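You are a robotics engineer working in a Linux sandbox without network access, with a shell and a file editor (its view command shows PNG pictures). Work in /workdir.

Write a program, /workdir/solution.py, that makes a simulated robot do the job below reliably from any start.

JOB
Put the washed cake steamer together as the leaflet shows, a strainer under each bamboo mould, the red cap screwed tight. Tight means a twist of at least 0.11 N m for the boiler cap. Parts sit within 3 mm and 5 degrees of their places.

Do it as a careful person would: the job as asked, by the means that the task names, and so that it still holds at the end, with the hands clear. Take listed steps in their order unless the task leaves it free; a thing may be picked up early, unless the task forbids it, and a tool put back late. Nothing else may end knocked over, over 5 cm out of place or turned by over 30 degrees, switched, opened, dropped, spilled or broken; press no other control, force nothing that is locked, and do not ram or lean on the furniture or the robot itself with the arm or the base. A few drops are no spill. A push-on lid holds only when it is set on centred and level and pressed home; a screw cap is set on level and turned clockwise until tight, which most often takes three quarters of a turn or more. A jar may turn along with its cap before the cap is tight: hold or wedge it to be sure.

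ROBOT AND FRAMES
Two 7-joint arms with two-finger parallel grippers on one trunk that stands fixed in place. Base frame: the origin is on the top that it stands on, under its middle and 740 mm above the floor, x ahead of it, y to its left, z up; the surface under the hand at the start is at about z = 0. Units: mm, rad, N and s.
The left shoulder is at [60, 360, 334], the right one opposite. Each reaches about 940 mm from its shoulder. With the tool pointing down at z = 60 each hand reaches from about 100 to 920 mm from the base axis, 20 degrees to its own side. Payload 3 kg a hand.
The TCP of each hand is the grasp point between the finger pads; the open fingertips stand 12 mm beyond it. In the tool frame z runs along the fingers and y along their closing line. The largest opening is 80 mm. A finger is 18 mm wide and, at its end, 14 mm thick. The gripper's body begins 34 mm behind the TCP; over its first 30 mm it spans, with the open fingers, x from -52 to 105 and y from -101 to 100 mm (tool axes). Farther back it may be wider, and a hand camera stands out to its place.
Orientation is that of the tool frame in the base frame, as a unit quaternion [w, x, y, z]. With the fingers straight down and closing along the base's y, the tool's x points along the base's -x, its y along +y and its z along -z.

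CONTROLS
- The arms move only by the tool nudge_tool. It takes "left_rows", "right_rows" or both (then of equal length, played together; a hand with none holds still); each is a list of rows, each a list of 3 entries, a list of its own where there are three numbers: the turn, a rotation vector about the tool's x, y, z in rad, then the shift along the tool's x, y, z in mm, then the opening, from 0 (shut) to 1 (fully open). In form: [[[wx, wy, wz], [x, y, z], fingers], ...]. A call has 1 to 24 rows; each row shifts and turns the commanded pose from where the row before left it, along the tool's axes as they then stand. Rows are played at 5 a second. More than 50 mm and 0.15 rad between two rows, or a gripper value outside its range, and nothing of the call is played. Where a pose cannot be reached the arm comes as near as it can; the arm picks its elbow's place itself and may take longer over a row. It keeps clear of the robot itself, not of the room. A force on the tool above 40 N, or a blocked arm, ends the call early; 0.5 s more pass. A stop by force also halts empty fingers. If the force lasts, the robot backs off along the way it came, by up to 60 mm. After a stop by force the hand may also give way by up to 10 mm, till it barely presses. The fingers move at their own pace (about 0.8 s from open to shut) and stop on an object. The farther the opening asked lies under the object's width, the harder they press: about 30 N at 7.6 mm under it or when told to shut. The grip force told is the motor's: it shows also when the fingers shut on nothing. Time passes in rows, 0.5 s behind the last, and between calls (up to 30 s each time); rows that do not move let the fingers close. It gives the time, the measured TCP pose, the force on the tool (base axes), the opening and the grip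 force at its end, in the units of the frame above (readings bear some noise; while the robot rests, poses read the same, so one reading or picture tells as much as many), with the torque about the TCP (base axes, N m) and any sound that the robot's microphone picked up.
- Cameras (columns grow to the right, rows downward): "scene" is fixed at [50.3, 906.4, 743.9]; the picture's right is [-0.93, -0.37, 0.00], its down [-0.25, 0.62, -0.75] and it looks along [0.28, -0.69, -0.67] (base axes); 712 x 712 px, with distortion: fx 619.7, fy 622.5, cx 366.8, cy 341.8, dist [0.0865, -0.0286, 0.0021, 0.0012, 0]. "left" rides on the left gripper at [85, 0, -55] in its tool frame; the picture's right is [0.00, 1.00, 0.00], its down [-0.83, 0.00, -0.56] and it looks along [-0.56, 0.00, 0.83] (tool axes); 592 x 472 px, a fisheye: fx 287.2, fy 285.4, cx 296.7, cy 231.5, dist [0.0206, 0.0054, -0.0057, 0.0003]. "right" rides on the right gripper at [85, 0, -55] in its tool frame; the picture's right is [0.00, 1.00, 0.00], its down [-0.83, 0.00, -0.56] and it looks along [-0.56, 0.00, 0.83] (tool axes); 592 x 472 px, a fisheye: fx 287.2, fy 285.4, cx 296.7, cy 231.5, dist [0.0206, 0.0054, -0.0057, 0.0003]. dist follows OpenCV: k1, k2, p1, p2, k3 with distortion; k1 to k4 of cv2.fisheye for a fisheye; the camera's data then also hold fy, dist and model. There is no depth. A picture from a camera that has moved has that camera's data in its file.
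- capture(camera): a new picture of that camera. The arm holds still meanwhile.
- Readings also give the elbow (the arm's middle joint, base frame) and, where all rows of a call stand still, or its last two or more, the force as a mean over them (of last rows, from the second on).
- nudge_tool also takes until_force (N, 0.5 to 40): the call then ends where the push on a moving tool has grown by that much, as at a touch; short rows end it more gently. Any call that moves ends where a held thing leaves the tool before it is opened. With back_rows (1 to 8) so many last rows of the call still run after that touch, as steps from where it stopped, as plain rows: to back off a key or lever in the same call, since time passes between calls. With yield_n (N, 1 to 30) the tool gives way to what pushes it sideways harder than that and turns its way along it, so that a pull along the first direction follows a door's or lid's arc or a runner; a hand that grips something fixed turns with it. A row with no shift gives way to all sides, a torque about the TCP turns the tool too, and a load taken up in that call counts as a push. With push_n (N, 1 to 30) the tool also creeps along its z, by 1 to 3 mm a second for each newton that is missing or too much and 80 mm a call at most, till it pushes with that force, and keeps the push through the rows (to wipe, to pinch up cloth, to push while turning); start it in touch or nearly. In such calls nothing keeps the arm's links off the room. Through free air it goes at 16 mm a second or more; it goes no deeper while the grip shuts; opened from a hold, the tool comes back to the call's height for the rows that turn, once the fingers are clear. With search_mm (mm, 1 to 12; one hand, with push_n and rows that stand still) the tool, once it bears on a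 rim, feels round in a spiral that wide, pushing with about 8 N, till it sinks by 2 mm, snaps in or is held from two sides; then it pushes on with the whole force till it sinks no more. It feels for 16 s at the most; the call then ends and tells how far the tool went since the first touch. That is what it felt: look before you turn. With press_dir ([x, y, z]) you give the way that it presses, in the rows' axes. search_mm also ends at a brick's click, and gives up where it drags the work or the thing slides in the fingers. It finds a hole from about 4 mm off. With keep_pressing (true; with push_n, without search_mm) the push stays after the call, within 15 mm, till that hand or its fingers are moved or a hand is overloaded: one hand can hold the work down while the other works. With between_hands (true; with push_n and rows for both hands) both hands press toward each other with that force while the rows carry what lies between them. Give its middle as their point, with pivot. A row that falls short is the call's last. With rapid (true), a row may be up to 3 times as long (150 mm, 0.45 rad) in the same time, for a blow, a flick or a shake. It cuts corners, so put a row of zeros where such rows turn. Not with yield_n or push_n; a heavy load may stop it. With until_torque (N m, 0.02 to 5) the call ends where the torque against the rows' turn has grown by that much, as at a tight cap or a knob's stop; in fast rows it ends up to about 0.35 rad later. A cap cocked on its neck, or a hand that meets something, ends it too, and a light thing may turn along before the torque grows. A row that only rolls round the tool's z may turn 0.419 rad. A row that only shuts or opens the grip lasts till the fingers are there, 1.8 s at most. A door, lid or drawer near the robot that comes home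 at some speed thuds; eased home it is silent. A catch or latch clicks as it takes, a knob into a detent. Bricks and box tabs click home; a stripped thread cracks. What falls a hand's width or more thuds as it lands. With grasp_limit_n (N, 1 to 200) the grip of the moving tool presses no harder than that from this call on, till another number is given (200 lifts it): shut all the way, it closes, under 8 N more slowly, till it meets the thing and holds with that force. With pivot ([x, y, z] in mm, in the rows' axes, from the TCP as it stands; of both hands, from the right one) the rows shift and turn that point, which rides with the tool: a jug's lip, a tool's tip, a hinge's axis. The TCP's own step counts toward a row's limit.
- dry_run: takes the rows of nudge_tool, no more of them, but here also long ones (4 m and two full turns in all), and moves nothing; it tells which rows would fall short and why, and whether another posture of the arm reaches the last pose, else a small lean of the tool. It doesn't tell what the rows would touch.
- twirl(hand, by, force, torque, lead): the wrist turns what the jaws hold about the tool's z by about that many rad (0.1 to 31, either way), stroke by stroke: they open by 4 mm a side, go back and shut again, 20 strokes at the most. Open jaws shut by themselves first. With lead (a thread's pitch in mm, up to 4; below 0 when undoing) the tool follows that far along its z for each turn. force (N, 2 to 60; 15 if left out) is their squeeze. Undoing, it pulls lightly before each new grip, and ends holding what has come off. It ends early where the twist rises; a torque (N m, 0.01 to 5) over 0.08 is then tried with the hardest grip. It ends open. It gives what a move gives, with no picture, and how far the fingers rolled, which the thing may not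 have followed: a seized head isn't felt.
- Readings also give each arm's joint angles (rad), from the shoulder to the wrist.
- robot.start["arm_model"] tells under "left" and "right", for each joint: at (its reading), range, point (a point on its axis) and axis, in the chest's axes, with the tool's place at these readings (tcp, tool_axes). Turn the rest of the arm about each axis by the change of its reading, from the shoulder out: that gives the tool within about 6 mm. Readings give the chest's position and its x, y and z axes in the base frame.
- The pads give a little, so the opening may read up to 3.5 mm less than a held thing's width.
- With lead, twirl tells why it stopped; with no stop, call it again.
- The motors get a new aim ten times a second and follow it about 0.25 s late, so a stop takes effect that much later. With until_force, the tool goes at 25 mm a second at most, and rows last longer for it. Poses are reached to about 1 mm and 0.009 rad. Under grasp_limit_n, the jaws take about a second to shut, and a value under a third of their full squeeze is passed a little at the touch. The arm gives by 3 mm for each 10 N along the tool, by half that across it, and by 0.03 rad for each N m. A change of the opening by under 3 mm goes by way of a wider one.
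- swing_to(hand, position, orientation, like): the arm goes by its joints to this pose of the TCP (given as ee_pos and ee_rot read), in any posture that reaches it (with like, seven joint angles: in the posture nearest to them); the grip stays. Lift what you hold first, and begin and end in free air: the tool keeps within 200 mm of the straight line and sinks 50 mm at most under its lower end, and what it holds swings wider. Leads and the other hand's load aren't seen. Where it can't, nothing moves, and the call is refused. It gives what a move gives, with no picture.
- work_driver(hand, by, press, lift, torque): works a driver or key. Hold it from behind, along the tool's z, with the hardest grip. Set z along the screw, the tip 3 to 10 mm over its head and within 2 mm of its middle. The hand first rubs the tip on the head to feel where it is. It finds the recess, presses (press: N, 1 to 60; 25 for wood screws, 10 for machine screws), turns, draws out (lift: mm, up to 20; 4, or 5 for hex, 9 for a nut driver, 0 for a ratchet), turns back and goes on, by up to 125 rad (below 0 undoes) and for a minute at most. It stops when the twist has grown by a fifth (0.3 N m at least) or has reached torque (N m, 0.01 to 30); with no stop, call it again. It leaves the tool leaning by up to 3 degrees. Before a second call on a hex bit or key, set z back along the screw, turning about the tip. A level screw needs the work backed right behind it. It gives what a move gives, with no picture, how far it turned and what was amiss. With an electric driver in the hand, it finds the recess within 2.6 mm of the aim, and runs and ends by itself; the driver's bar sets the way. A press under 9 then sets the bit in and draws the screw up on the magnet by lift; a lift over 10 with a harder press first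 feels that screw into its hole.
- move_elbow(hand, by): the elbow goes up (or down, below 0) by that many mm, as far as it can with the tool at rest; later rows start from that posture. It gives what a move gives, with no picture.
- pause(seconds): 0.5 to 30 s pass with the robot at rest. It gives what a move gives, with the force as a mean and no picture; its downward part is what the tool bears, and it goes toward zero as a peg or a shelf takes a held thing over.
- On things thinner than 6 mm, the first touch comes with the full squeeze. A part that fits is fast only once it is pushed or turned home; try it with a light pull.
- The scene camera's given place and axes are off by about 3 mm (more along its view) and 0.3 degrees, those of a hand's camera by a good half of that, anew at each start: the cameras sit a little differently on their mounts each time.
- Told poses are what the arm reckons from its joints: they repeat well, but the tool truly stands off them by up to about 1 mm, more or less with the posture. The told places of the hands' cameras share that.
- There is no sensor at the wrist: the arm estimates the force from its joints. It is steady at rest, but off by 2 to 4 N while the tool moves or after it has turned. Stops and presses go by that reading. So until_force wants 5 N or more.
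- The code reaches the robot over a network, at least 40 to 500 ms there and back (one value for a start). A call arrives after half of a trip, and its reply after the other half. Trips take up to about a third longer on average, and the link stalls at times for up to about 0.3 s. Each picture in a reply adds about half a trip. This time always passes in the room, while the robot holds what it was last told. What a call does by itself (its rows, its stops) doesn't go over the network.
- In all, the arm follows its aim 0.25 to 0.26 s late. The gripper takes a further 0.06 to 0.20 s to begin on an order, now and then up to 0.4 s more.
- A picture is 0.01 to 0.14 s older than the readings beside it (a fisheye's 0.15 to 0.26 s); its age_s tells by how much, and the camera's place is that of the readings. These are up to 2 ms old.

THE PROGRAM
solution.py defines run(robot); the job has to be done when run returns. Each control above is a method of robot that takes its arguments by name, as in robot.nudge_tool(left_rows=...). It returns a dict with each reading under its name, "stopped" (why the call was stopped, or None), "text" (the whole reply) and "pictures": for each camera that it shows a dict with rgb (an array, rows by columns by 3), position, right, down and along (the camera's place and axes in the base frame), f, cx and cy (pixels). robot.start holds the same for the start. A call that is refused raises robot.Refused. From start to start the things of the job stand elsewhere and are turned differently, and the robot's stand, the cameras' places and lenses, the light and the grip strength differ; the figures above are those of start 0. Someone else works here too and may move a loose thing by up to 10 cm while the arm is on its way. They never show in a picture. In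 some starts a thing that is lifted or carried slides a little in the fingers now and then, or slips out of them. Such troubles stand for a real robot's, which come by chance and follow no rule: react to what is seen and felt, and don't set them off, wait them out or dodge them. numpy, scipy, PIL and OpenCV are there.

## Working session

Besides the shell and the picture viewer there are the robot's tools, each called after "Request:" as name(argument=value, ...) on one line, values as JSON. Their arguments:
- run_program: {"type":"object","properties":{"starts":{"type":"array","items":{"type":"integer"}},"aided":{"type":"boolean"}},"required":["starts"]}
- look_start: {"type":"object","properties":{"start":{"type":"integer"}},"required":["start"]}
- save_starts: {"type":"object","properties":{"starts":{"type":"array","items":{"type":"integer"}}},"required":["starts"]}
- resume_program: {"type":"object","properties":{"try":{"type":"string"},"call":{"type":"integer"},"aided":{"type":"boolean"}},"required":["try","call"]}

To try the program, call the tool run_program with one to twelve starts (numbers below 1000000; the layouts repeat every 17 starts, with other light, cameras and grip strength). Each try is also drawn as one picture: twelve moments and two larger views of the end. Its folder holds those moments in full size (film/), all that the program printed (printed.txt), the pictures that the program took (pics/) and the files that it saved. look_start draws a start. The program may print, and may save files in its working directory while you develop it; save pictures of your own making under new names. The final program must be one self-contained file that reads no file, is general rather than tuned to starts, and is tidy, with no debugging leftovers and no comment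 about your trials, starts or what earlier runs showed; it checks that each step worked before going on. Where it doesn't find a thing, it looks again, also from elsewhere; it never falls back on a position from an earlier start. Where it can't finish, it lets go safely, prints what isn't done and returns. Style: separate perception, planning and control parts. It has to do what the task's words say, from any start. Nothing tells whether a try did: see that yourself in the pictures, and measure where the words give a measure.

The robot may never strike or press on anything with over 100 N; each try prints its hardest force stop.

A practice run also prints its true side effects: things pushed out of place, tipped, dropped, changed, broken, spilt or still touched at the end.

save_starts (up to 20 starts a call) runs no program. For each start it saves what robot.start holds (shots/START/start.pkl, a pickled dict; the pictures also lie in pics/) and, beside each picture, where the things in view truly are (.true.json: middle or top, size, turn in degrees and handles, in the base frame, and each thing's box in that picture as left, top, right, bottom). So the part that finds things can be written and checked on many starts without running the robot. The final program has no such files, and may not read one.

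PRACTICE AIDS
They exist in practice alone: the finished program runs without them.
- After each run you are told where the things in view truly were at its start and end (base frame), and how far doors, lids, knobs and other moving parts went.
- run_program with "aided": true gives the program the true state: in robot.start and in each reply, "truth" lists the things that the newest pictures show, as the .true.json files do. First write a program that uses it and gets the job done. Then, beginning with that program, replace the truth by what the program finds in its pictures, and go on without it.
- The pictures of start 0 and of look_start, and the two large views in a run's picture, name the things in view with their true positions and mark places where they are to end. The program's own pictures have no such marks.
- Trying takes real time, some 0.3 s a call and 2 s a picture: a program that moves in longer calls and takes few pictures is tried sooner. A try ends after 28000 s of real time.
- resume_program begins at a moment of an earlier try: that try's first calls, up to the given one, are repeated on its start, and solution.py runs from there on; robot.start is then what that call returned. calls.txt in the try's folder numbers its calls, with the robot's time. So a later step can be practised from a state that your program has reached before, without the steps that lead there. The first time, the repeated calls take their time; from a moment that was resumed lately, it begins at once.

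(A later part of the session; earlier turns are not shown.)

```bash
cd /workdir; cat src/35_job.py
```

```text
# ======================================================================================
# Control: the job
# ======================================================================================

TIGHT = 0.22            # N m, twice what the cap needs
MOST_TROUBLES = 30
MOST_SETBACKS = 8       # troubles in a row with no thing fitted between them


@dataclass(eq=False)
class Step:
    kind: Kind
    support: "Step" = None      # the step whose thing this one's goes on
    nozzle: np.ndarray = None
    thing: Thing = None


def misfit(thing, seat):
    """Why a thing does not sit on its seat; None if it does. Once it is down and level, the seat centres it."""
    offset = thing.pose[:3, 3] - seat[:3, 3]
    aside, tilt = (6, 1.8) if thing.kind is PLATE else (4.5, 4.5)
    if offset[2] > 2.7 or np.hypot(*offset[:2]) > aside or np.degrees(lean(thing.pose)) > tilt:
        return (f"the {thing.kind.name} sits {offset[2]:.0f} mm high, {np.hypot(*offset[:2]):.0f} mm aside "
                f"and leans by {np.degrees(lean(thing.pose)):.0f} degrees")
    return None


class Job:
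    def __init__(self, robot):
        self.robot = robot
        self.hands = {side: Hand(robot, side) for side in OTHER}
        arms = {side: hand.arm for side, hand in self.hands.items()}
        pictures = robot.start["pictures"]
        self.scene = Scene(np.array(pictures["scene"]["position"], float), [arm.shoulder for arm in arms.values()])
        self.sight, self.planner = Sight(self.scene), Planner(self.scene, arms)
        resting = bulk(arms["right"], self.planner.rest["right"])
        standing = np.vstack([resting, *(bulk(hand.arm, hand.posture) for hand in self.hands.values())])
        self.scene.walls = [wall_beyond(RIGHT, resting), wall_beyond(AHEAD, standing)]
        self.first_shots = [hand.shot(pictures[side]) for side, hand in self.hands.items()]
        self.cap, self.plate = Step(CAP), Step(PLATE)
        strainers = [Step(STRAINER, self.plate, nozzle) for nozzle in NOZZLES]
        self.steps = [self.cap, self.plate, *strainers, *(Step(MOULD, step, step.nozzle) for step in strainers)]
        self.cap_tight = False
        self.lost = None            # the thing that last went missing, as it was last known
        self.plate_spots = []       # where the plate was taken from

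    # ---- getting about

    @property
    def postures(self):
        return {side: hand.posture for side, hand in self.hands.items()}

    def travel(self, hand, goal):
        """Swings an arm to a posture through free air. False if there is no way."""
        hand.back_out()
        margins = TRAVEL
        for _ in range(5):
            if hand.stands_in(goal):
                return True
            load, grasp = (hand.load, hand.grasp) if hand.load else (None, None)
            space = self.planner.space(hand.side, hand.width, margins, load, grasp, self.hands[OTHER[hand.side]].posture)
            level = load and lean(load.pose) < 0.3
            way = find_way(space, hand.posture, goal, self.planner.rng, grasp[2, :3] if level else None,
                           0.35 if level and load.kind is PLATE else 0.7)
            if way is None:
                return False
            try:
                for posture in way:
                    hand.swing(posture)
                    if not hand.stands_in(posture):
                        break
                else:
                    return True
            except self.robot.Refused:
                margins = replace(margins, robot=margins.robot + 20)
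        return False

    def rest(self, hand):
        if not self.travel(hand, self.planner.rest[hand.side]):
            raise Trouble(f"the {hand.side} arm finds no way to rest")

    def go(self, side, posture):
        """Brings one arm to a posture, with the other one at rest."""
        self.rest(self.hands[OTHER[side]])
        return self.travel(self.hands[side], posture)

    # ---- looking

    def look(self, hand):
        """A new view from a hand, which also shows how its load now sits in the fingers."""
        view = self.sight.view(hand.shot())
        if hand.load:
            hand.grasp = self.sight.in_hand(view, hand.load.kind, hand.grasp)
            hand.load.pose = hand.pose @ invert(hand.grasp)
        return view

    def shots_over(self, point, height, **choices):
        """One shot from above a point, or none if no camera gets there."""
        for side, posture in self.planner.lookouts(point, height, self.postures, **choices)[:4]:
            if self.go(side, posture):
                return [self.hands[side].shot()]
        return []

    def views_over(self, point, height, **choices):
        return [self.sight.view(shot) for shot in self.shots_over(point, height, **choices)]

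    def survey(self):
        """Looks over the whole table, row by row till the furniture is known."""
        scene, shots, overview = self.scene, list(self.first_shots), self.robot.start["pictures"]["scene"]
        for hand in self.hands.values():
            hand.move(shifted(hand.pose, 70 * UP * (hand.pose[2, 3] < 450)))
        for x, yaws in ((310, [np.pi / 2, -np.pi / 2]), (390, [0]), (230, [0])):
            for y in (560, 340, 120, -100, -300):
                shots += self.shots_over([x, y], 360, sides=["left" if y > 0 else "right"], yaws=yaws)
            for side in self.hands:
                self.sight.calibrate(side, [shot for shot in shots if shot.side == side][:5])
            views = [self.sight.view(shot) for shot in shots]
            self.sight.survey(views, View(overview, told_place(overview)))
            if scene.leaflet is not None and len(scene.trays) == 2:
                break
        if scene.leaflet is None:
            raise Trouble("the boiler and the leaflet are not both to be seen")
        if scene.walls[0][1, 3] < -560:
            views += self.views_over([310, scene.walls[0][1, 3] + 210], 360)
        self.sight.take_stock(views, TABLE[0], (scene.leaflet[0, 3] + 120, TABLE[1, 1]))
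        scene.surveyed = True

    def search(self):
        """Looks for missing things, first where one was last seen and then farther and farther from there."""
        scene, views, known = self.scene, [], list(self.scene.things)
        around = scene.boiler[:2, 3] if self.lost is None else self.lost.middle[:2]
        grid = list(itertools.product((140, 300, 460), np.arange(scene.walls[0][1, 3] + 150, 650, 190)))
        grid.sort(key=lambda point: np.linalg.norm(point - around))
        for number, point in enumerate([around, around + (60, 0), *grid]):
            if not any(scene.missing(kind) for kind in COUNTS):
                break
            scene.disturbed |= self.lost is not None and number > 1
            height = scene.ground(np.append(point, 0)) + 270
            seen = self.views_over(point, height) or self.views_over(np.clip(point, (200, -500), (430, 600)), 360)
            if seen:
                views = views[-3:] + seen
                self.check_seats(seen)
                self.sight.take_stock(views, seen[0].position[:2] - 260, seen[0].position[:2] + 260)
        for thing in scene.loose(MOULD):
            if thing not in known and thing.quarters == 1 and self.lost:
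                thing.pose = foot_toward(thing, self.lost.middle - 100 * self.lost.pose[:3, 2])

    def check_seats(self, views):
        """Enters the missing things that have come down on a free seat."""
        for step in self.steps:
            if step.thing is None and (step.support is None or step.support.thing) and self.scene.missing(step.kind):
                thing = self.sight.find_on_seat(views, step.kind, self.seat(step))
                if thing and not misfit(thing, self.seat(step)):
                    thing.fitted, step.thing = True, thing

    def lose(self, thing):
        self.scene.things.remove(thing)
        self.lost = thing
        for step in self.steps:
            if step.thing is thing:
                step.thing = None

    def feel_way(self, hand, target, step=15.0):
        """Moves among the things. An early touch shows that the loose ones nearby are not where they seemed to be."""
        if hand.enter(target, step, until_force=10) and separation(hand.pose, target)[0] > 3:
            distance = {thing: np.linalg.norm((thing.middle - hand.pose[:3, 3])[:2]) for thing in self.scene.things}
            for thing in sorted(distance, key=distance.get, reverse=True):
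                if distance[thing] < 230 and not thing.fitted and thing is not hand.load:
                    self.lose(thing)
            self.planner.avoid.append((hand.side, hand.posture))
            raise Trouble(f"the {hand.side} hand has met something in its way")

    def expect(self, views, thing, play=None):
        """Measures a thing that should be about as it was last known."""
        quarters = thing.quarters
        if not self.sight.locate(views, thing, play):
            self.scene.disturbed |= self.scene.on_boiler(thing.middle) or quarters > 0
            self.lose(thing)
            raise Trouble(f"the {thing.kind.name} is no longer where it was")
        if thing.quarters != quarters:
            raise Trouble(f"the {thing.kind.name} is the other way up than it seemed")

    def measure_boiler(self, **choices):
        """Looks at the boiler from two opposite sides, so that the camera's errors cancel. Gives the views."""
        plate = self.plate.thing
        for first in (np.pi / 2, 0, np.pi / 4):
            views = [view for yaw in (first, first - np.pi)
                     for view in self.views_over(self.scene.boiler[:3, 3], 310, yaws=[yaw], **choices)]
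            if views and (plate and self.sight.locate_plate(views, plate) or self.sight.locate_boiler(views)):
                return views
        raise Trouble("the boiler is not to be seen")

    # ---- picking and placing

    def seat(self, step):
        """Where a step's thing belongs, by what is known."""
        if step.nozzle is None:
            return self.scene.boiler @ pose(CAP_SEAT if step.kind is CAP else PLATE_SEAT)
        return pose(carry(self.plate.thing.pose, [*step.nozzle[:2], NOZZLE_FOOT])[0])

    def take(self, thing, seat):
        """Grips a thing so that it can be set on that seat, and lifts it. Gives the hand; None if there is no grip."""
        planner = self.planner
        for _ in range(7):
            way, planned = planner.pick(thing, seat, self.postures), thing.pose
            if way is None:
                return None
            hand, width = self.hands[way.side], opening_for(thing.kind, way.grip.grasp)
            hand.back_out()
            hand.set_fingers(width)
            if not self.go(way.side, way.posture):
                planner.avoid.append((way.side, way.posture))
                continue
            views = [self.look(hand)]
            self.expect(views, thing)
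            self.sight.take_stock(views, thing.middle[:2] - 150, thing.middle[:2] + 150)
            moved = (thing.pose - planned)[:3, 3]
            _, above, down = shifted(way.poses, moved)
            if np.linalg.norm(moved) > 15:
                continue
            if not planner.can_follow(way.side, hand.posture, [above, down], width, thing):
                planner.avoid += [(way.side, way.posture)] * int(np.linalg.norm(moved) < 1.5)
                continue
            if not hand.reaches([above, down]):
                planner.avoid.append((way.side, way.posture))
                planner.margins = replace(planner.margins, robot=planner.margins.robot + 4)
                continue
            rise, planned = (above - down)[:3, 3], thing.pose
            top = max(solid.centre[2] + solid.extent[2] for solid in solids_of(thing))
            self.feel_way(hand, above)
            self.feel_way(hand, shifted(down, rise * min((top + 24 - down[2, 3]) / rise[2], 1)))
            self.expect([self.look(hand)], thing)
            moved = (thing.pose - planned)[:3, 3]
            if np.linalg.norm(moved) > 4:
                continue
            self.feel_way(hand, shifted(down, moved), 4)
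            hand.way_out.pop()
            hand.grip(thing, way.grip)
            hand.back_out(10)
            return hand
        raise Trouble(f"the hand does not get to the {thing.kind.name}")

    def bring(self, hand, seats):
        """Carries the load to where its way down to one of some seats begins.

        Gives that seat, the load's pose on it and the height of the way down.
        """
        self.look(hand)
        for seat in seats:
            for way in self.planner.place(hand.side, hand.load, hand.grasp, seat, hand.posture, hand.stance)[:12:3]:
                on_seat = invert(seat) @ way.poses[2] @ invert(hand.grasp)
                if self.go(hand.side, way.posture):
                    return seat, on_seat, way.poses[1, 2, 3] - way.poses[2, 2, 3]
        raise Trouble(f"no way to bring the {hand.load.kind.name} to its place")

    def release(self, hand):
        """Lets go, draws the hand back and gives two views of what it has left."""
        hand.let_go()
        hand.move(shifted(hand.aim, (hand.way_out.pop()[2, 3] - hand.aim[2, 3]) * UP))
        views = [self.look(hand)]
        hand.back_out()
        return views + [self.look(hand)]

    def set_down(self, hand, spots):
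        """Stands the load on one of some free spots."""
        thing = hand.load
        spot, on_spot, height = self.bring(hand, spots)
        self.look(hand)
        hand.enter(shifted(spot @ on_spot @ hand.grasp, height * UP))
        hand.enter(shifted(spot @ on_spot @ hand.grasp, -4 * UP), 3, until_force=6)
        views = self.release(hand)
        thing.pose = settled(thing, spot[2, 3])
        self.expect(views, thing, spread(5, 0.8, 0.02, 0.08))

    def spots_for(self, thing, away_from=None):
        return self.plate_spots[:1] if thing.kind is PLATE else list(self.planner.free_spots(thing, away_from))

    def put_aside(self, thing, away_from=None):
        """Moves a thing to a free spot, a quarter turn nearer to upright if it has fallen. False if it cannot be gripped."""
        for spot in self.spots_for(thing, away_from):
            hand = self.take(thing, spot)
            if hand:
                self.set_down(hand, [spot])
                return True
        return False

    def fit_on(self, hand, step):
        """Sets the load on its seat, aiming by what the hand's camera shows of both, and checks how it sits."""
        thing, views = hand.load, []
        seat, on_seat, height = self.bring(hand, [self.seat(step)])

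        def over_seat(rise):
            """The tool's pose that holds the load over the seat, after another look at both."""
            nonlocal seat
            views.append(self.look(hand))
            if step.kind is not PLATE:
                seat = self.sight.locate_seat(views[-3:], thing, seat, step.support and step.support.thing)
                if seat is None:
                    raise Trouble(f"the seat for the {thing.kind.name} is not where it was")
            return shifted(seat @ on_seat @ hand.grasp, rise * UP)

        hand.enter(over_seat(height))
        hand.enter(over_seat(thing.kind.overlap + 10), 4, until_force=10)
        for last_try in (False, False, True):
            hand.move(over_seat(thing.kind.overlap + 4), 4, until_force=10)
            hand.move(shifted(seat @ on_seat @ hand.grasp, -5 * UP), 2.5, until_force=6)
            if thing.pose[2, 3] - seat[2, 3] < (5 if step.kind is PLATE else 3):
                break
            if last_try:
                hand.feel_in()
            else:
                hand.move(shifted(hand.aim, (seat[2, 3] + thing.kind.overlap + 10 - thing.pose[2, 3]) * UP), 4)
        self.expect(self.release(hand), thing, spread(1.5, 2.5, 0.03, 0.02))
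        fault = misfit(thing, seat)
        if fault:
            raise Trouble(fault)
        thing.fitted, thing.tumbled, step.thing = True, False, thing
        self.planner.start_afresh()

    def screw(self):
        """Turns the cap till it is tight, and checks that it has gone down its thread. A cocked one is undone again."""
        cap = self.cap.thing
        way, planned = self.planner.screwing(cap, self.postures), cap.pose
        if way is None:
            raise Trouble("no hand gets to the cap to screw it")
        hand = self.hands[way.side]
        hand.back_out()
        hand.set_fingers(opening_for(CAP))
        if not self.go(way.side, way.posture):
            raise Trouble("no hand gets to the cap to screw it")
        self.expect([self.look(hand)], cap)
        hand.enter(shifted(way.poses[1], (cap.pose - planned)[:3, 3]))
        self.expect([self.look(hand)], cap)
        self.feel_way(hand, shifted(way.poses[2], (cap.pose - planned)[:3, 3]), 4)
        turned_by, tight = 0.0, False
        while not tight and turned_by < 45:
            rolled, stopped = hand.twirl(6.0, TIGHT)
            turned_by, tight = turned_by + max(rolled, 0.5), stopped and rolled < 0.15
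        cocked = tight and turned_by < 5 and cap.pose[2, 3] > CAP_SEAT[2] - 3
        if cocked:
            hand.twirl(-turned_by - 2, 1.0)
        cap.pose = pose([*cap.pose[:2, 3], hand.pose[2, 3] - CAP.grip])
        hand.set_fingers(opening_for(CAP))
        hand.move(shifted(hand.aim, (hand.way_out[-1][2, 3] - hand.aim[2, 3]) * UP))
        hand.way_out = []
        self.expect([self.look(hand)], cap, spread(1.5, 2, 0.03))
        if cocked:
            cap.fitted, self.cap.thing = False, None
        if cocked or not tight or cap.pose[2, 3] > CAP_SEAT[2] - 3:
            raise Trouble("the cap has not screwed down tight")
        self.cap_tight = True

    def do(self, step):
        """Fits one thing, or first does what stands in the way of that."""
        scene = self.scene
        things = sorted(scene.loose(step.kind), key=lambda thing: (not scene.on_boiler(thing.middle), -thing.quarters, -thing.pose[0, 3]))
        if not things:
            raise Trouble(f"no {step.kind.name} is to be found")
        for thing in things:
            if thing.quarters or (thing.kind is PLATE and scene.on_boiler(thing.middle)):
                if self.put_aside(thing):
                    return
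                continue
            if thing.kind is PLATE:
                way = self.planner.pick(thing, self.seat(step), self.postures)
                self.measure_boiler(sides=[way.side] if way else list(OTHER))
                self.plate_spots.append(settled(thing, scene.ground(thing.middle)))
            hand = self.take(thing, self.seat(step))
            if hand:
                return self.fit_on(hand, step)
        for thing in things:
            for seat in self.spots_for(thing)[:1] if thing.quarters else [self.seat(step)]:
                other = self.planner.hindrance(thing, seat, self.postures)
                if other and self.put_aside(other, thing):
                    return
        self.planner.start_afresh(CRAMPED)
        raise Trouble(f"no way to grip the {step.kind.name}")

    # ---- the whole

    def free_hands(self):
        """Brings the hands into free air, and sets down what they hold."""
        for hand in self.hands.values():
            if hand.has_lost_load():
                self.lose(hand.load)
                self.scene.disturbed, hand.load = True, None
            if hand.load is None and hand.way_out:
                hand.set_fingers(np.clip(hand.width + 12, 50, FULL_OPENING))
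            hand.back_out()
            if hand.load:
                self.set_down(hand, self.spots_for(hand.load))

    def recover(self):
        """Frees the hands, makes sure of the boiler if the trouble was there, and finds what has gone missing."""
        at_boiler = any(self.scene.on_boiler(hand.pose[:3, 3]) and hand.way_out for hand in self.hands.values())
        self.free_hands()
        if self.scene.surveyed:
            if at_boiler:
                self.measure_boiler()
            self.search()

    def inspect(self):
        """Looks at the finished steamer, and takes back the steps whose things do not sit right."""
        views = self.measure_boiler()
        for step in self.steps:
            if step.kind is MOULD:
                self.expect(views, step.thing, spread(2, 2, 0.03))
                fault = misfit(step.thing, self.seat(step))
                if fault:
                    step.thing.fitted, step.thing = False, None
                    raise Trouble(fault)

    def work(self):
        if not self.scene.surveyed:
            self.survey()
            self.search()
        for step in self.steps:
            for _ in range(8):
                if step.thing is None:
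                    self.do(step)
            if step.thing is None:
                raise Trouble(f"the way to the {step.kind.name} does not come clear")
            if not self.cap_tight:
                self.screw()
        self.inspect()

    def attempt(self, *actions):
        """Carries out some actions, and tells whether they all went well."""
        try:
            for action in actions:
                action()
            return True
        except (Trouble, self.robot.Refused) as trouble:
            print("Trouble:", trouble)
            return False

    def put_down_anywhere(self):
        """The last resort: lowers what a hand still holds till it touches, and leaves it there."""
        for hand in self.hands.values():
            if hand.load:
                hand.enter(shifted(hand.aim, -hand.load.pose[2, 3] * UP), 4, until_force=6)
                hand.let_go()

    def undone(self):
        return ([step.kind.name + " not fitted" for step in self.steps if step.thing is None]
                + ["cap not tight"] * (not self.cap_tight))

    def run(self):
        done, history = self.attempt(self.work), []
        while not done and len(history) < MOST_TROUBLES:
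            history.append(len(self.undone()))
            if len(history) > MOST_SETBACKS and min(history[-MOST_SETBACKS:]) >= history[-MOST_SETBACKS - 1]:
                break
            done = self.attempt(self.recover, self.work)
        if not self.attempt(self.free_hands):
            self.attempt(self.put_down_anywhere)
        for hand in self.hands.values():
            self.attempt(lambda: self.rest(hand))
        print("The steamer is put together." if done else "Not done: " + ", ".join(self.undone() or ["the last check"]))


def run(robot):
    Job(robot).run()
```

```bash
cd /workdir; sed -n 1,270p src/25_plan.py
```

```text
# ======================================================================================
# Planning: free space and ways through it
# ======================================================================================

ROOM_BEHIND = 400.0     # the cameras do not look there, so the arms go no farther back


def solids_in(scene, without=None):
    """Everything that the arms must not touch. Till the table has been surveyed, all that could stand on it."""
    walls = [*scene.walls, wall_at(-AHEAD, ROOM_BEHIND)]
    solids = scene.fixtures() + [Solid(wall, (500, 2000), -1000, 2000, (500, 0)) for wall in walls]
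    solids.append(Solid(pose(), (300, 40), 0, 2000, (-420, 0)))       # no arm passes behind the stand
    if not scene.surveyed:
        return solids + [Solid(pose(), (330, 900), 0, 125, (470, 0)), Solid(pose(), (130, 900), 0, 275, (700, 0))]
    for tray, side in itertools.product(scene.trays, (-1, 1)):
        solids += [Solid(tray, (3, TRAY_HALF[1]), 0, TRAY_RIM, (side * (TRAY_HALF[0] - 3), 0)),
                   Solid(tray, (TRAY_HALF[0], 3), 0, TRAY_RIM, (0, side * (TRAY_HALF[1] - 3)))]
    return solids + scene.boiler_solids() + scene.thing_solids(without)


def load_balls(kind, grasp):
    """Balls that cover a held thing, in the tool frame; grasp is the tool's pose in the thing's frame."""
    if kind is PLATE:
        centres, radius = list(itertools.product(np.linspace(-88, 88, 7), np.linspace(-69, 69, 6), [12])), 19
    else:
        count = int(np.ceil(kind.height / 25))
        centres, radius = [(0, 0, (k + 0.5) * kind.height / count) for k in range(count)], kind.radius + 2
    return np.column_stack([carry(invert(grasp), centres), np.full(len(centres), radius)])


def bulk(arm, q):
    """Balls that cover a whole arm, in the base frame."""
    frames = arm.frames(q)
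    hand = np.array([(0, -62, -62, 56), (0, 62, -62, 56), (0, 0, -62, 58), (85, 0, -68, 35), (0, -35, -5, 35),
                     (0, 35, -5, 35)], float)
    return np.vstack([np.column_stack([arm.ball_centres(frames), arm.radii]),
                      np.column_stack([carry(frames[8], hand[:, :3]), hand[:, 3]])])


@dataclass(frozen=True)
class Margins:
    arm: float       # what the links, the gripper's body and the fingers or the load keep from things
    body: float
    finger: float
    floor: float     # the height that they all keep
    robot: float     # what they keep from the robot beyond what its own control demands


TRAVEL = Margins(18, 20, 18, 85, 11)
HOVER = Margins(16, 14, 12, 0, 0)
WORK = Margins(14, 4.5, 2, -20, 0)
CRAMPED = Margins(9, 2, 0.3, -20, 0)        # for a thing that cannot be gripped otherwise
SEATING = Margins(14, 4.5, -15, -20, 0)     # over a seat the fingers are free by design, and close to its face


class Space:
    """The room that one arm has, with its fingers at some width and perhaps a load, among solids and the other arm.

    A room of zero means that the margins are just kept. The load also stays out of the solids in no_load_in.
    """

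    AMPLE = 25.0
    OWN_GAP, OTHER_GAP = 21.0, 36.0                                   # the control halts an arm at these gaps
    FOOT = ((104, 0, 165), ((95, 80), 0, 125, (-95, 0)))              # and at these solids round each arm's foot

    def __init__(self, arm, solids, other, width, margins, load=None, no_load_in=()):
        self.arm, self.solids, self.other, self.margins, self.no_load_in = arm, solids, other, margins, no_load_in
        self.feet = [Solid(pose(arm.shoulder * [1, side, 0]), *part) for side in (1, -1) for part in self.FOOT]
        hand = hand_balls(width)
        self.tool_balls = hand if load is None else np.vstack([hand, load])
        self.body, self.hand, self.load = slice(len(hand) - FINGER_BALLS), slice(len(hand)), slice(len(hand), None)
        self.tool_reach = self.tool_balls[:, 3] + margins.finger
        self.tool_reach[self.body] += margins.body - margins.finger

    def room_among(self, centres, reach, solids):
        """Least free distance between each set of balls and some solids."""
        points, reaches = centres.reshape(-1, 3), np.tile(reach, len(centres))
        room = np.full(len(points), self.AMPLE)
        watch = reach.max() + self.AMPLE
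        low, high = points.min(0) - watch, points.max(0) + watch
        for solid in solids:
            if (solid.centre + solid.extent > low).all() and (solid.centre - solid.extent < high).all():
                near = np.flatnonzero(np.abs(points[:, 2] - solid.centre[2]) < solid.extent[2] + watch)
                near = near[(np.abs(points[near, :2] - solid.centre[:2]) < solid.extent[:2] + watch).all(1)]
                room[near] = np.minimum(room[near], solid.distance(points[near]) - reaches[near])
        return room.reshape(len(centres), -1).min(1)

    def room_from_other_arm(self, centres, radii):
        points, reach = centres.reshape(-1, 3), radii + self.OTHER_GAP + self.margins.robot
        watch = self.other[:, 3:] + reach.max() + self.AMPLE
        near = self.other[((self.other[:, :3] + watch > points.min(0)) & (self.other[:, :3] - watch < points.max(0))).all(1)]
        if not len(near):
            return self.AMPLE
        return ((cdist(points, near[:, :3]) - near[:, 3]).min(1).reshape(len(centres), -1) - reach).min(1)

    def room_of_tool(self, poses):
        centres, radii = carry(poses, self.tool_balls[:, :3]), self.tool_balls[:, 3]
        room = np.minimum(self.room_among(centres, self.tool_reach, self.solids), self.room_from_other_arm(centres, radii))
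        room = np.minimum(room, self.room_among(centres[:, self.hand], radii[self.hand] + self.margins.robot, self.feet))
        room = np.minimum(room, (centres[:, self.body, 2] - self.tool_reach[self.body]).min(1) - TRAY_FLOOR)
        if self.no_load_in:
            room = np.minimum(room, self.room_among(centres[:, self.load], self.tool_reach[self.load], self.no_load_in))
        return np.minimum(room, (centres[..., 2] - radii).min(1) - self.margins.floor)

    def room_of_arm(self, frames):
        """The room of the links, and that between the far end of the arm and its own near end."""
        arm, margins = self.arm, self.margins
        centres = arm.ball_centres(frames)
        moving, radii = centres[:, arm.link > 1], arm.radii[arm.link > 1]
        room = np.minimum(self.room_among(moving, radii + margins.arm, self.solids), self.room_from_other_arm(moving, radii))
        room = np.minimum(room, self.room_among(moving, radii + margins.robot, self.feet))
        room = np.minimum(room, (moving[..., 2] - radii).min(1) - max(margins.floor, TRAY_RIM + margins.arm))
        tool = self.tool_balls[::2]
        for balls, radii, near_end in ((carry(frames[:, 8], tool[:, :3]), tool[:, 3], (arm.link > 0) & (arm.link <= 4)),
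                                       (centres[:, arm.link >= 5], arm.radii[arm.link >= 5], arm.link <= 2)):
            own = centres[:, near_end]
            squares = ((balls ** 2).sum(-1)[:, :, None] + (own ** 2).sum(-1)[:, None]
                       - 2 * balls @ np.swapaxes(own, 1, 2))
            gaps = np.sqrt(np.maximum(squares, 0)) - radii[:, None] - arm.radii[near_end]
            room = np.minimum(room, gaps.min((1, 2)) - self.OWN_GAP - margins.robot)
        return room

    def room(self, q):
        frames = self.arm.frames(q)
        return np.minimum(self.room_of_tool(frames[:, 8]), self.room_of_arm(frames))


JOINT_WEIGHT = np.array([1.0, 1.0, 0.8, 0.8, 0.5, 0.5, 0.25])


def effort(a, b):
    return np.linalg.norm((a - b) * JOINT_WEIGHT, axis=-1)


def joint_line(a, b):
    return a + np.linspace(0, 1, int(effort(a, b) / 0.02) + 3)[:, None] * (b - a)


def swings_along(arm, a, b):
    """Cuts a joint move into pieces in which the tool keeps near the straight line, as swing_to wants it."""
    tools = arm.tool_pose(joint_line(a, b))
    straight = np.array([tools[0], *between(tools[0], tools[-1], len(tools) - 1)])
    tilts, strays = np.linalg.norm((tools - straight)[:, :3, 2:], axis=1).max(0)
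    sinks = straight[:, 2, 3].min() - tools[:, 2, 3].min()
    if strays < 130 and tilts < 0.25 and sinks < 25:
        return [b]
    return swings_along(arm, a, (a + b) / 2) + swings_along(arm, (a + b) / 2, b)


def find_way(space, start, goal, rng, upright=None, most_lean=np.pi):
    """Postures to swing through from start to goal, by a lazily checked road map; None if there is no way.

    upright is the load's axis in the tool frame, which may lean by most_lean at the most.
    """
    arm = space.arm
    end_rooms = np.minimum(space.room(np.array([start, goal])), 0) - 1

    def free(q):
        needed = np.minimum(0, np.minimum(end_rooms[0] + 100 * effort(q, start), end_rooms[1] + 100 * effort(q, goal)))
        level = True if upright is None else arm.tool_pose(q)[:, 2, :3] @ upright > np.cos(most_lean)
        return (space.room(q) >= needed) & level

    def raised(q):
        return arm.track(q, [shifted(arm.tool_pose(q), rise * UP) for rise in (40, 80, 130, 190, 260)])[0]

    def levelled(q):
        if upright is None:
            return q
        tools = arm.tool_pose(q)
        tools[:, :3, :3] = turn(np.cross(tools[:, :3, :3] @ upright, UP)) @ tools[:, :3, :3]
        return arm.track(q, [tools])[0][:, 0]

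    anchors = np.vstack([start, goal, raised(start), raised(goal)])
    for spread in (0.0, 0.2, 0.3, 0.3, 0.45, 0.6, 0.8, 1.2):
        ends = anchors[rng.integers(len(anchors), size=(2, 160))]
        fresh = ends[0] + rng.random((160, 1)) * (ends[1] - ends[0]) + rng.normal(0, spread, (160, 7))
        fresh = np.clip(levelled(np.clip(fresh, arm.low, arm.high)), arm.low + 0.1, arm.high - 0.1)
        nodes = np.vstack([anchors, fresh[free(fresh)][:40 if spread else 0]])
        cost = effort(nodes[:, None], nodes[None]) + 0.3
        cost[2:][arm.slack(nodes[2:]) < 0.03] = np.inf
        known = {}
        for _ in range(200):
            length, before = dijkstra(cost, indices=0, return_predecessors=True)
            if not np.isfinite(length[1]):
                break
            route = [1]
            while route[0] != 0:
                route.insert(0, before[route[0]])
            for i, j in zip(route, route[1:]):
                if (i, j) not in known:
                    line = joint_line(nodes[i], nodes[j])
                    known[i, j] = free(line[2::6]).all() and free(line).all()
                if not known[i, j]:
                    cost[i, j] = cost[j, i] = np.inf
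                    break
            else:
                return [q for i, j in zip(route, route[1:]) for q in swings_along(arm, nodes[i], nodes[j])]
    return None


# ======================================================================================
# Planning: grasps
# ======================================================================================

FINGER_GAP = 6.5
JOINT_SLACK = 0.07
YAWS = np.radians(np.arange(0, 360, 7.5))


def is_endwise(grasp):
    """Whether the fingers shut on a thing's ends."""
    return abs(grasp[2, 1]) > 0.7


def span(kind, grasp):
    return kind.height if is_endwise(grasp) else 2 * kind.radius


def opening_for(kind, grasp=pose()):
    return min(span(kind, grasp) + (4 if kind is PLATE else 2) * FINGER_GAP, FULL_OPENING)


def awkwardness(arm, q):
    """A cost for postures near joint limits, with a low or flung-out elbow or a twisted shoulder."""
    return (0.12 / np.maximum(arm.slack(q), 0.02) + 0.15 * np.abs(q[..., 2]) + 0.1 * np.abs(q[..., 4])
            + 0.6 * np.maximum(np.abs(q[..., 1]) - 0.9, 0) + 0.5 * np.maximum(np.abs(q[..., 0]) - 1.7, 0))


def tightness(room):
    return 10 / (np.maximum(room, 0) + 2.5)


@dataclass
class Approach:
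    """A way to work: swing to the posture at the first pose, go across to the second and straight down to the third."""
    side: str
    posture: np.ndarray
    poses: np.ndarray
    cost: float
    choice: int                     # the number of its target
    grip: "Grip" = None


def first_free(space, poses, directions, distances):
    """Each pose shifted along its direction by the least of the distances that frees the tool; nan if none does."""
    freed = np.full_like(poses, np.nan)
    for distance in distances:
        waiting = np.flatnonzero(np.isnan(freed[:, 0, 0]) & np.isfinite(poses[:, 0, 0]))
        if len(waiting):
            tried = shifted(poses, distance * directions)[waiting]
            free = space.room_of_tool(tried) > 1
            freed[waiting[free]] = tried[free]
    return freed


def away_from_posts(arm, poses):
    """The level shifts that bring tool poses to an easy distance from the stand and the arms' feet."""
    posts, easy = np.array([arm.shoulder, arm.shoulder * [1, -1, 1], np.zeros(3)]), np.array([235.0, 235.0, 170.0])
    outward = (poses[:, None, :3, 3] - posts) * [1, 1, 0]
    return (unit(outward) * np.maximum(easy - np.linalg.norm(outward, axis=2), 0)[..., None]).sum(1)


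def ways_in(hover, travel, targets, aside, seating):
    """The three poses of the approaches to tool poses, and the numbers of the targets that they belong to.

    Beside a post the last leg may slant, in the plane between the fingers. The first pose lies away from the posts,
    and by aside away from the camera's side.
    """
```

```bash
cd /workdir; sed -n 270,520p src/25_plan.py; cat dev/log.py dev/drop.py; cat q17.py
```

```text
    """
    ahead = unit(np.cross(targets[:, :3, 1], -UP) * [1, 1, 0])
    outward = (away_from_posts(hover.arm, targets) * ahead).sum(1)
    slanting = np.flatnonzero((np.abs(outward) > 35) & (not seating))
    slants = UP + np.sign(outward[slanting, None]) * ahead[slanting]
    for rise in (10, 22, 36) if len(slanting) else ():
        slants[hover.room_of_tool(shifted(targets[slanting], rise * np.nan_to_num(slants))) < -10] = np.nan
    slanting, slants = slanting[np.isfinite(slants[:, 0])], slants[np.isfinite(slants[:, 0])]
    number = np.append(np.arange(len(targets)), slanting)
    above = first_free(hover, targets[number], np.vstack([np.tile(UP, (len(targets), 1)), slants]),
                       (60 if seating else 45) + np.array([0, 20, 45, 70, 100, 140]))
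    first = shifted(above, away_from_posts(hover.arm, above) - aside * ahead[number])
    first = first_free(travel, first, UP, (0, 20, 40, 60, 85, 120))
    found = np.isfinite(first[:, 0, 0])
    return np.stack([first, above, targets[number]], 1)[found], number[found]


def approaches(work, hover, travel, targets, aside=0.0):
    """The best approaches to each of some tool poses."""
    if not len(targets):
        return []
    arm, tool_room = work.arm, work.room_of_tool(targets)
    choice = np.flatnonzero(tool_room > 0)
    corners, number = ways_in(hover, travel, targets[choice], aside, work.margins is SEATING)
    choice = choice[number]
    if not len(choice):
        return []
    number, q = arm.postures(corners[:, 2], 48)
    number, q = number[arm.slack(q) > JOINT_SLACK], q[arm.slack(q) > JOINT_SLACK]
    if not len(q):
        return []
    room = np.minimum(tool_room[choice[number]], work.room_of_arm(arm.frames(q)))
    order = np.argsort(awkwardness(arm, q) + tightness(room))
    order = order[room[order] > 0]
    if not len(order):
        return []
    best = np.concatenate([order[number[order] == index][:16:3] for index in np.unique(number)])
    choice, corners, q, room = choice[number[best]], corners[number[best]], q[best], room[best]
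    steps = [corners[:, k] + share * (corners[:, k - 1] - corners[:, k]) for k in (2, 1) for share in (0.25, 0.5, 0.75, 1)]
    path, short = arm.track(q, steps)
    room = np.minimum(room, work.room(path[:, :4].reshape(-1, 7)).reshape(len(q), -1).min(1))
    path = np.concatenate([q[:, None], path], 1)
    bustle = np.abs(np.diff(path, axis=1)).sum(1).max(1)
    good = np.flatnonzero((room > 0) & (short < 1) & (arm.slack(path).min(1) > JOINT_SLACK) & (bustle < 1.5))
    for space, index in ((travel, 8), (hover, 7), (hover, 6), (hover, 5)):
        good = good[space.room(path[good, index]) > 0] if len(good) else good
    slant = np.linalg.norm(unit(corners[:, 1, :3, 3] - corners[:, 2, :3, 3])[:, :2], axis=1)
    cost = tightness(room) + awkwardness(arm, path).max(1) + bustle + 0.4 * slant
    return [Approach(arm.side, path[k, -1], corners[k], cost[k], choice[k]) for k in good]


@dataclass
class Grip:
    grasp: np.ndarray       # the tool's pose in the frame of the thing that it holds
    tools: np.ndarray       # the tool's poses in that frame from which the fingers may shut on it
    stance: np.ndarray      # the thing's pose over its seat when it is let go
    cost: float


def spun(grasp, angles):
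    """A pose turned about its parent's z by each of the angles."""
    return np.array([pose(rotation=turn_z(angle)) for angle in angles]) @ grasp


def upright_grips(kind):
    """Leaning, off-centre and shallow grips are second best."""
    if kind is PLATE:
        styles = itertools.product((0, 10, -10, 20, 30), [0], [0])
    else:
        styles = itertools.product((0, 8, -8, 16, -16, -23, -29, 24, 32, 39, 46, 51), (0, -5, 5), (0, 4, 7))
    for pitch, ahead, higher in styles:
        grasp = pose([ahead, 0, kind.grip + higher], downward(0, np.radians(pitch)))
        cost = max(0.035 * pitch, -0.05 * pitch) + 0.14 * abs(ahead) + 0.04 * higher ** 2
        yield Grip(grasp, spun(grasp, YAWS), pose(), cost)


def fallen_grips(thing):
    """Grips that turn a fallen thing by about a quarter, as the hand leans one way to take it and the other to let go.

    As a last choice a lying thing is only carried to where there is room for that, by its sides or by its ends.
    The fingers may meet a lying thing askew.
    """
    kind, lying = thing.kind, thing.quarters == 1
    spin = pose(rotation=turn_z(heading(invert(thing.pose) @ settled(thing, 0)) * lying))
    level = (spin @ invert(tipped(kind, thing.quarters * np.pi / 2)))[:3, :3]       # the ground's axes in its frame
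    least = 80 if kind is MOULD else 58 if lying else 75
    pitches = (-48, -42, -29, -23, -16, -8, 0, 24, 32, 39, 46, 51, 61, 69)
    styles = [(first, np.pi * (second > first), abs(first - second), (kind.grip if lying else -1) * UP)
              for first, second in itertools.permutations(pitches, 2) if least <= abs(first - second) < 90]
    if lying:
        pitches, middle = (0, -16, -29, 16, 32, 46), kind.height / 2 * UP
        points = [middle, middle - 18 * UP, middle + 18 * UP] if kind is MOULD else [middle]
        styles += itertools.product(pitches, (0, np.pi), [0], points)
        styles += itertools.product(pitches, (np.pi / 2, -np.pi / 2), [0], [middle + (kind.radius - 7) * level[:, 2]])
    for pitch, yaw, angle, point in styles:
        grasp, pivot = pose(point, level @ downward(yaw, np.radians(pitch))), pose(point, level)
        stance = tipped(kind, thing.quarters * np.pi / 2 - np.radians(angle)) @ invert(spin)
        cost = 0.06 * (90 - angle) + 0.02 * abs(pitch) + 3 * is_endwise(grasp)
        yield Grip(grasp, pivot @ spun(invert(pivot) @ grasp, [0] if lying else YAWS), stance, cost)
        if lying and opening_for(kind, grasp) < FULL_OPENING:
            yield Grip(grasp, pivot @ spun(invert(pivot) @ grasp, (-0.3, -0.15, 0.15, 0.3)), stance, cost + 2)


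def turns_on_seat(kind, stance):
    """The angles by which a thing may be turned on its seat. One that stays lying points about along the seat's x."""
    if kind is PLATE:
        return np.array([0, np.pi])
    return YAWS[np.abs(wrap(YAWS)) < 0.6] if abs(stance[2, 2]) < 0.01 else YAWS


class Planner:
    """Chooses arms, grasps and ways in the scene as it is known."""

    def __init__(self, scene, arms):
        self.scene, self.arms = scene, arms
        self.rng = np.random.default_rng(0)
        self.rest = {side: self.resting_posture(arm) for side, arm in arms.items()}
        self.start_afresh()

    def start_afresh(self, margins=WORK):
        self.margins = margins      # those for gripping
        self.avoid = []             # arms and postures that have not worked for a grip

    @staticmethod
    def resting_posture(arm):
        """Upright over the arm's own foot, where it is least in the other one's way."""
        _, postures = arm.postures(pose(arm.shoulder + [320, 0, 266], downward(0, 0.5))[None], 200)
        return postures[np.argmin(np.abs(postures[:, [0, 2]]).sum(1))]

    def space(self, side, width, margins, thing=None, grasp=None, other_posture=None):
        """The space of one arm beside the other at rest. A thing with a grasp is carried; one without is worked on."""
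        other = self.arms[OTHER[side]]
        other_bulk = bulk(other, self.rest[other.side] if other_posture is None else other_posture)
        load = None if grasp is None else load_balls(thing.kind, grasp)
        no_load_in = []
        if load is not None and thing.kind is CAP:
            no_load_in = [Solid(self.scene.boiler, (95, BOILER_HALF[1] - 5), 0, 2000, (-45, 0))]
        return Space(self.arms[side], solids_in(self.scene, thing), other_bulk, width, margins, load, no_load_in)

    def spaces(self, side, margins, thing, grasp):
        """The spaces for the three legs of an approach to where a thing is gripped or set down."""
        width = opening_for(thing.kind, grasp)
        return (self.space(side, width, margins, thing), self.space(side, width, HOVER, thing, grasp),
                self.space(side, width, TRAVEL, thing, grasp))

    def places(self, side, thing, grasp, seat, angles, stance):
        """Approaches that bring a thing, held by that grasp, to a stance on its seat, turned by any of the angles."""
        aside = 0 if thing.kind is PLATE else 25 + 45 * max(grasp[2, 0], 0)
        return approaches(*self.spaces(side, SEATING, thing, grasp), seat @ spun(stance @ grasp, angles), aside)

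    def pick(self, thing, seat, postures):
        """The best approach to grip a thing such that the same arm can then set it on the seat; None if none."""
        best, best_cost = None, np.inf
        work = cache(lambda side, width: self.space(side, width, self.margins, thing))
        grips = sorted(fallen_grips(thing) if thing.quarters else upright_grips(thing.kind), key=lambda grip: grip.cost)
        least_rest = 0.9        # what any approach costs besides its grip and its tightness
        for grip, side in itertools.product(grips, self.arms):
            if grip.cost + tightness(Space.AMPLE) + least_rest > best_cost:
                break
            targets = thing.pose @ grip.tools
            room = work(side, opening_for(thing.kind, grip.grasp)).room_of_tool(targets)
            worth = np.flatnonzero((room > 0) & (grip.cost + tightness(room) + least_rest < best_cost))
            picks = approaches(*self.spaces(side, self.margins, thing, grip.grasp), targets[worth])
            picks = [way for way in picks if grip.cost + way.cost < best_cost
                     and not any(side == s and effort(way.posture, q) < 0.4 for s, q in self.avoid)]
            angles = YAWS if thing.kind is PLATE else turns_on_seat(thing.kind, grip.stance)[::2]
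            places = picks and self.places(side, thing, grip.grasp, seat, angles, grip.stance)
            if not places:
                continue
            starts, ends = (np.array([way.posture for way in ways]) for ways in (picks, places))
            onward = 0.2 * effort(starts[:, None], ends[None]) + 0.4 * np.array([way.cost for way in places])
            if thing.kind is PLATE:
                mismatch = YAWS[[worth[way.choice] for way in picks], None] - YAWS[[way.choice for way in places]]
                onward[np.abs(wrap(mismatch, np.pi)) > 0.01] = np.inf
            cost = grip.cost + np.array([way.cost for way in picks]) + 0.12 * effort(starts, postures[side])
            cost += onward.min(1) - 0.4
            if cost.min() < best_cost:
                best, best_cost = replace(picks[cost.argmin()], grip=grip), cost.min()
                if thing.quarters == 2:
                    best.grip = replace(grip, stance=grip.stance @ grip.grasp @ invert(grip.tools[worth[best.choice]]))
        return best

    def place(self, side, thing, grasp, seat, posture, stance):
        """Approaches that set a held thing on its seat, the best first."""
        ways = self.places(side, thing, grasp, seat, turns_on_seat(thing.kind, stance), stance)
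        return sorted(ways, key=lambda way: way.cost + 0.3 * effort(way.posture, posture))

    def hindrance(self, thing, seat, postures):
        """A loose neighbour without which the thing could be gripped, or None."""
        everything = self.scene.things
        distance = {other: np.linalg.norm(other.pose[:2, 3] - thing.pose[:2, 3]) for other in everything
                    if other is not thing and not other.fitted and other.kind is not PLATE}
        try:
            for other in sorted(distance, key=distance.get)[:3]:
                self.scene.things = [each for each in everything if each is not other]
                if distance[other] < 250 and self.pick(thing, seat, postures):
                    return other
        finally:
            self.scene.things = everything
        return None

    def free_spots(self, thing, away_from=None):
        """Some places where a small thing can stand with room all round, in easy reach; with x where a hand can lean best."""
        x, y = np.meshgrid(np.arange(250, 480, 10.0), np.arange(-520, 521, 10.0))
        points = np.column_stack([x.ravel(), y.ravel(), np.full(x.size, 10.0)])
        room = np.full(len(points), 110.0)
        for solid in solids_in(self.scene, thing):
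            room = np.minimum(room, solid.distance(points) * (2.2 if solid.half[-1] < TRAY_RIM else 1))
        if away_from is not None:
            room = np.minimum(room, 0.5 * np.linalg.norm(points[:, :2] - away_from.pose[:2, 3], axis=1))
        on_tray = np.array([self.scene.ground(point) for point in points]) > 0
        worth = room + 30 * on_tray - 0.15 * np.abs(points[:, 0] - 390) - 0.05 * np.abs(points[:, 1] - thing.pose[1, 3])
        for _ in range(4):
            best = worth.argmax()
            x, y, _ = points[best]
            worth[np.linalg.norm(points - points[best], axis=1) < 90] = -np.inf
            if room[best] > thing.kind.height / 2 + 15:
                spots = shifted(spun(pose(), YAWS[::2]), [x, y, self.scene.ground(points[best])])
                space = self.space("left" if y > 0 else "right", FULL_OPENING, HOVER, thing)
                yield spots[sum(space.room_of_tool(spots @ pose(40 * UP, downward(0, pitch))) for pitch in (0.8, 0.4, -0.4)).argmax()]

    def screwing(self, cap, postures):
        """The best approach to the cap from straight above."""
        grasp = pose([0, 0, CAP.grip], downward(0))
        targets = shifted(spun(grasp, YAWS), cap.pose[:3, 3])
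        ways = [way for side in self.arms for way in approaches(*self.spaces(side, SEATING, cap, grasp), targets)]
        return min(ways, default=None, key=lambda way: way.cost + 0.3 * effort(way.posture, postures[way.side]))

    def lookouts(self, point, height, postures, sides=("left", "right"), yaws=YAWS[::4]):
        """Arms and postures that hold a camera over a point, looking down; the best first."""
        found = []
        for side in sides:
            arm, space = self.arms[side], self.space(side, 80, TRAVEL)
            tools = np.array([pose(np.append(point[:2], height), downward(yaw, pitch)) @ pose(-HAND_CAMERA)
                              for yaw in yaws for pitch in (0.6, 0.3)])
            number, q = arm.postures(tools, 48)
            if len(q):
                room = space.room(q)
                cost = (awkwardness(arm, q) + tightness(room) + 0.3 * effort(q, postures[side]) + 0.7 * (number % 2)
                        + np.where((room > 0) & (arm.slack(q) > 0.08), 0, np.inf))
                found += [(cost[k], side, q[k]) for k in np.argsort(cost)[:20:5] if np.isfinite(cost[k])]
        return [(side, q) for _, side, q in sorted(found, key=lambda entry: entry[0])]

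    def can_follow(self, side, posture, poses, width, thing):
        """Whether the arm gets straight through these poses with nearly all of its margins left."""
        arm = self.arms[side]
        corners = [arm.tool_pose(posture), *poses]
        path, short = arm.track(posture, [step for a, b in zip(corners, corners[1:]) for step in between(a, b, 5)])
        return short < 1.5 and self.space(side, width, self.margins, thing).room(path).min() > -1.5


# ---------------------------------------------------------------- development only
import pickle, time, traceback, sys, builtins
LOG = []; TRACE = []
_KINDS = {"boiler cap": CAP, "nozzle plate": PLATE, "steam strainer": STRAINER, "bamboo mould": MOULD}
def trace(*a): TRACE.append(" ".join(map(str, a)))
def print(*a): trace(">>>", *a); builtins.print("#%d" % Spy.n, *a)
def _brief(reply, side):
    if side + "_ee_pos" not in reply: return reply["text"][:200] if "pictures" not in reply or not reply["pictures"] else ""
    extra = [l for l in reply["text"].split("\n") if not l.startswith(("chest", "left_", "right_", "time", "right joints", "left joints"))]
    return "%s w%.1f F%s %s" % (reply[side + "_ee_pos"], reply[side + "_width"], reply[side + "_wrist_force"], " | ".join(extra)[:330])
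class Spy:
    n = 0; truth = None
    def __init__(self, robot):
        self._r, self.start, self.Refused = robot, robot.start, robot.Refused
        self._keep("start", {}, robot.start)
    def _keep(self, name, kw, reply):
        r = dict(reply); tag = [f.name for f in traceback.extract_stack()[:-2] if f.filename == __file__ and not f.name.startswith(("_", "<"))][-7:]
        r["pictures"] = {c: dict(p, rgb=cv2.imencode(".png", p["rgb"])[1]) for c, p in reply.get("pictures", {}).items()}
        LOG.append((Spy.n, name, kw, r, tag))
    def __getattr__(self, name):
        def call(**kw):
            side = kw.get("hand") or kw.get("camera") or ("left" if "left_rows" in kw else "right")
            try: reply = getattr(self._r, name)(**kw)
            except self.Refused as e:
                trace("  #- %s REFUSED %s %s" % (name, e, kw)); raise
            Spy.n += 1
            self._keep(name, kw, reply)
            if "truth" in reply and name == "capture": Spy.truth = reply["truth"]
            note = ""
            if name == "swing_to": note = "dq%.3f" % np.abs(np.array(reply[side + "_joint angles"]) - kw["like"]).max()
            if name == "nudge_tool": note = "%d rows %s" % (len(kw[side + "_rows"]), {k: v for k, v in kw.items() if "rows" not in k} or "")
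            trace("  #%d t%.0f %s %s %s %s %s" % (Spy.n, reply.get("time", 0), "/".join(LOG[-1][4][-4:-1]), name[:5], side[0], note, _brief(reply, side)))
            return reply
        return call
def _vs(kind, at):
    if not Spy.truth: return ""
    mid = Thing(kind, at).middle
    T = [t for t in Spy.truth if _KINDS.get(t["name"]) is kind]
    if not T: return "no truth"
    t = min(T, key=lambda t: np.linalg.norm(mid - t["centre"]))
    return "err %s (true tilt %s)" % (mid - t["centre"], t["tilt"])
_fit_thing, _fit = fit_thing, fit
def fit_thing(views, kind, starts, play, hiders=(), frame=None):
    m = _fit_thing(views, kind, starts, play, hiders, frame); who = traceback.extract_stack()[-2].name
    if who != "strangers" or m.score > 0.42:
        trace("      %s %s %s lean %.1f moved %s e%.2f c%.2f v%.2f s%.2f %s" % (who, kind.name, m.pose[:3, 3], np.degrees(lean(m.pose)), (m.pose - starts[0])[:3, 3], m.edges, m.colours, m.in_view, m.score, _vs(kind, m.pose)))
    return m
def fit(views, shape, starts, *a, **k):
    m = _fit(views, shape, starts, *a, **k); who = traceback.extract_stack()[-2].name
    if who != "fit_thing" and len(starts):
        trace("      %s %s %s yaw %.1f moved %s e%.2f c%.2f v%.2f s%.2f" % (who, shape.__name__, m.pose[:3, 3], np.degrees(heading(m.pose)), (m.pose - starts[0])[:3, 3], m.edges, m.colours, m.in_view, m.score))
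    return m
_misfit = misfit
def misfit(thing, seat):
    trace("      SITS", thing.kind.name, (thing.pose - seat)[:3, 3], "lean %.1f" % np.degrees(lean(thing.pose))); return _misfit(thing, seat)
_run = run
def run(robot):
    np.set_printoptions(precision=1, suppress=True, linewidth=200)
    try: _run(Spy(robot))
    except Exception: traceback.print_exc(file=sys.stdout)
    finally:
        pickle.dump(LOG, open("log.pkl", "wb")); open("trace.txt", "w").write("\n".join(TRACE) + "\n")
        builtins.print("cpu %.0f s" % time.process_time())


# ---------------------------------------------------------------- development only: lets the first thing of each kind fall
_fit_on, _x = Job.fit_on, 0
def _drop_fit_on(self, hand, step):
    _dropped = self.__dict__.setdefault('_dropped', set())
    if step.kind is PLATE or step.kind in _dropped: return _fit_on(self, hand, step)
    _dropped.add(step.kind); thing = hand.load
    rng = np.random.default_rng(int(abs(self.scene.fixed_camera.sum()) * 10) + len(_dropped))
    tilt = np.radians(rng.choice([70, 85]) if step.kind is MOULD else rng.choice([85, 100]))
    space = self.planner.space(hand.side, hand.width, HOVER, thing, hand.grasp)
    for rise in (55, 75, 100, 130):
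      for spot in self.spots_for(thing)[:2]:
        tools = np.concatenate([shifted(spot, rise * UP) @ spun(tipped(thing.kind, tilt) @ pose(rotation=turn_z(s)) @ hand.grasp, YAWS[::2]) for s in (-heading(hand.grasp), np.pi - heading(hand.grasp))])
        n, q = hand.arm.postures(tools, 48)
        if not len(q): continue
        q = q[(space.room(q) > 5) & (hand.arm.slack(q) > 0.1)]
        for posture in q[np.argsort(effort(q, hand.posture))][:9:3]:
            global find_way
            keep = find_way; find_way = lambda space, a, b, rng, *rest: keep(space, a, b, rng)
            ok = self.go(hand.side, posture); find_way = keep
            if ok:
                print("DROP", thing.kind.name, thing.middle, np.degrees(tilt))
                hand.opening = 70; hand.nudge(hand.rows_through([hand.aim] * 3)); hand.opening = 0; hand.nudge(hand.rows_through([hand.aim]))
                hand.check_hold()
    print("no drop")
    return _fit_on(self, hand, step)
Job.fit_on = _drop_fit_on
from pdata import *
D=pickle.load(open(sys.argv[2] if len(sys.argv)>2 else 'my/lying.pkl','rb')); R=[]
half=int(sys.argv[1])
for i,d in enumerate(D):
    p,t=d['p'],d['t']; kind=KINDS[t['name']]
    if kind is not STRAINER or i%2!=half: continue
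    v=view_of(p,{k:Camera(*c) for k,c in d['cams'].items()}); c=np.array(t['centre'],float); v.L=v.logs()
    dist=np.linalg.norm(v.position-c)
    if dist<180: continue
    sc,held=true_scene(p); sc.things=[th for th in sc.things if np.linalg.norm(th.t['centre']-c)>1]; si=Sight(sc); hiders=si.hiders()
    poses=stances(kind,True)[1]; t0=time.time()
    top=TopView([v],v.position[:2]-260,v.position[:2]+260)
    for rank,start in enumerate(top.proposals(lying_strainer_shape,[shifted(at,2*UP) for at in poses],30,12)):
        th=Thing(kind,shifted(start,2*UP))
        if sc.boiler is not None and not si.is_vacant(th) or not v.sees(th.middle[None])[0]: continue
        mid=pose(th.middle); starts=[mid@s@invert(mid)@th.pose for s in spins((0,45,90,135))]
        m=fit([v],lying_strainer_shape,starts,spread(4,1,0.02,0.2),hiders,pose(th.middle))
        off=np.linalg.norm(Thing(kind,m.pose).middle-c); ang=np.degrees(np.arccos(abs(m.pose[:3,2]@d['pose'][:3,2])))
        R.append((i,dist,rank,off,ang,m.edges,m.in_view,m.colours,m.score,*Thing(kind,m.pose).middle))
    r=np.array([x for x in R if x[0]==i]); good=(r[:,3]<5)&(r[:,4]<15); bad=(r[:,3]>25)&(r[:,6]>0.55)
    f=lambda r:'r%2d e%.2f c%.2f s%.2f %s'%(*r[r[:,8].argmax(),[2,5,7,8]],np.round(r[r[:,8].argmax(),9:11])) if len(r) else 'none'
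    print(d['run'][9:],p['n'],'d%.0f'%dist,'true',f(r[good]),'| near-wrong',f(r[~good&(r[:,3]<25)]),'| false',f(r[bad]),'%.0fs'%(time.time()-t0),flush=True)
np.save(f'my/ly{half}.npy',np.array(R))
```

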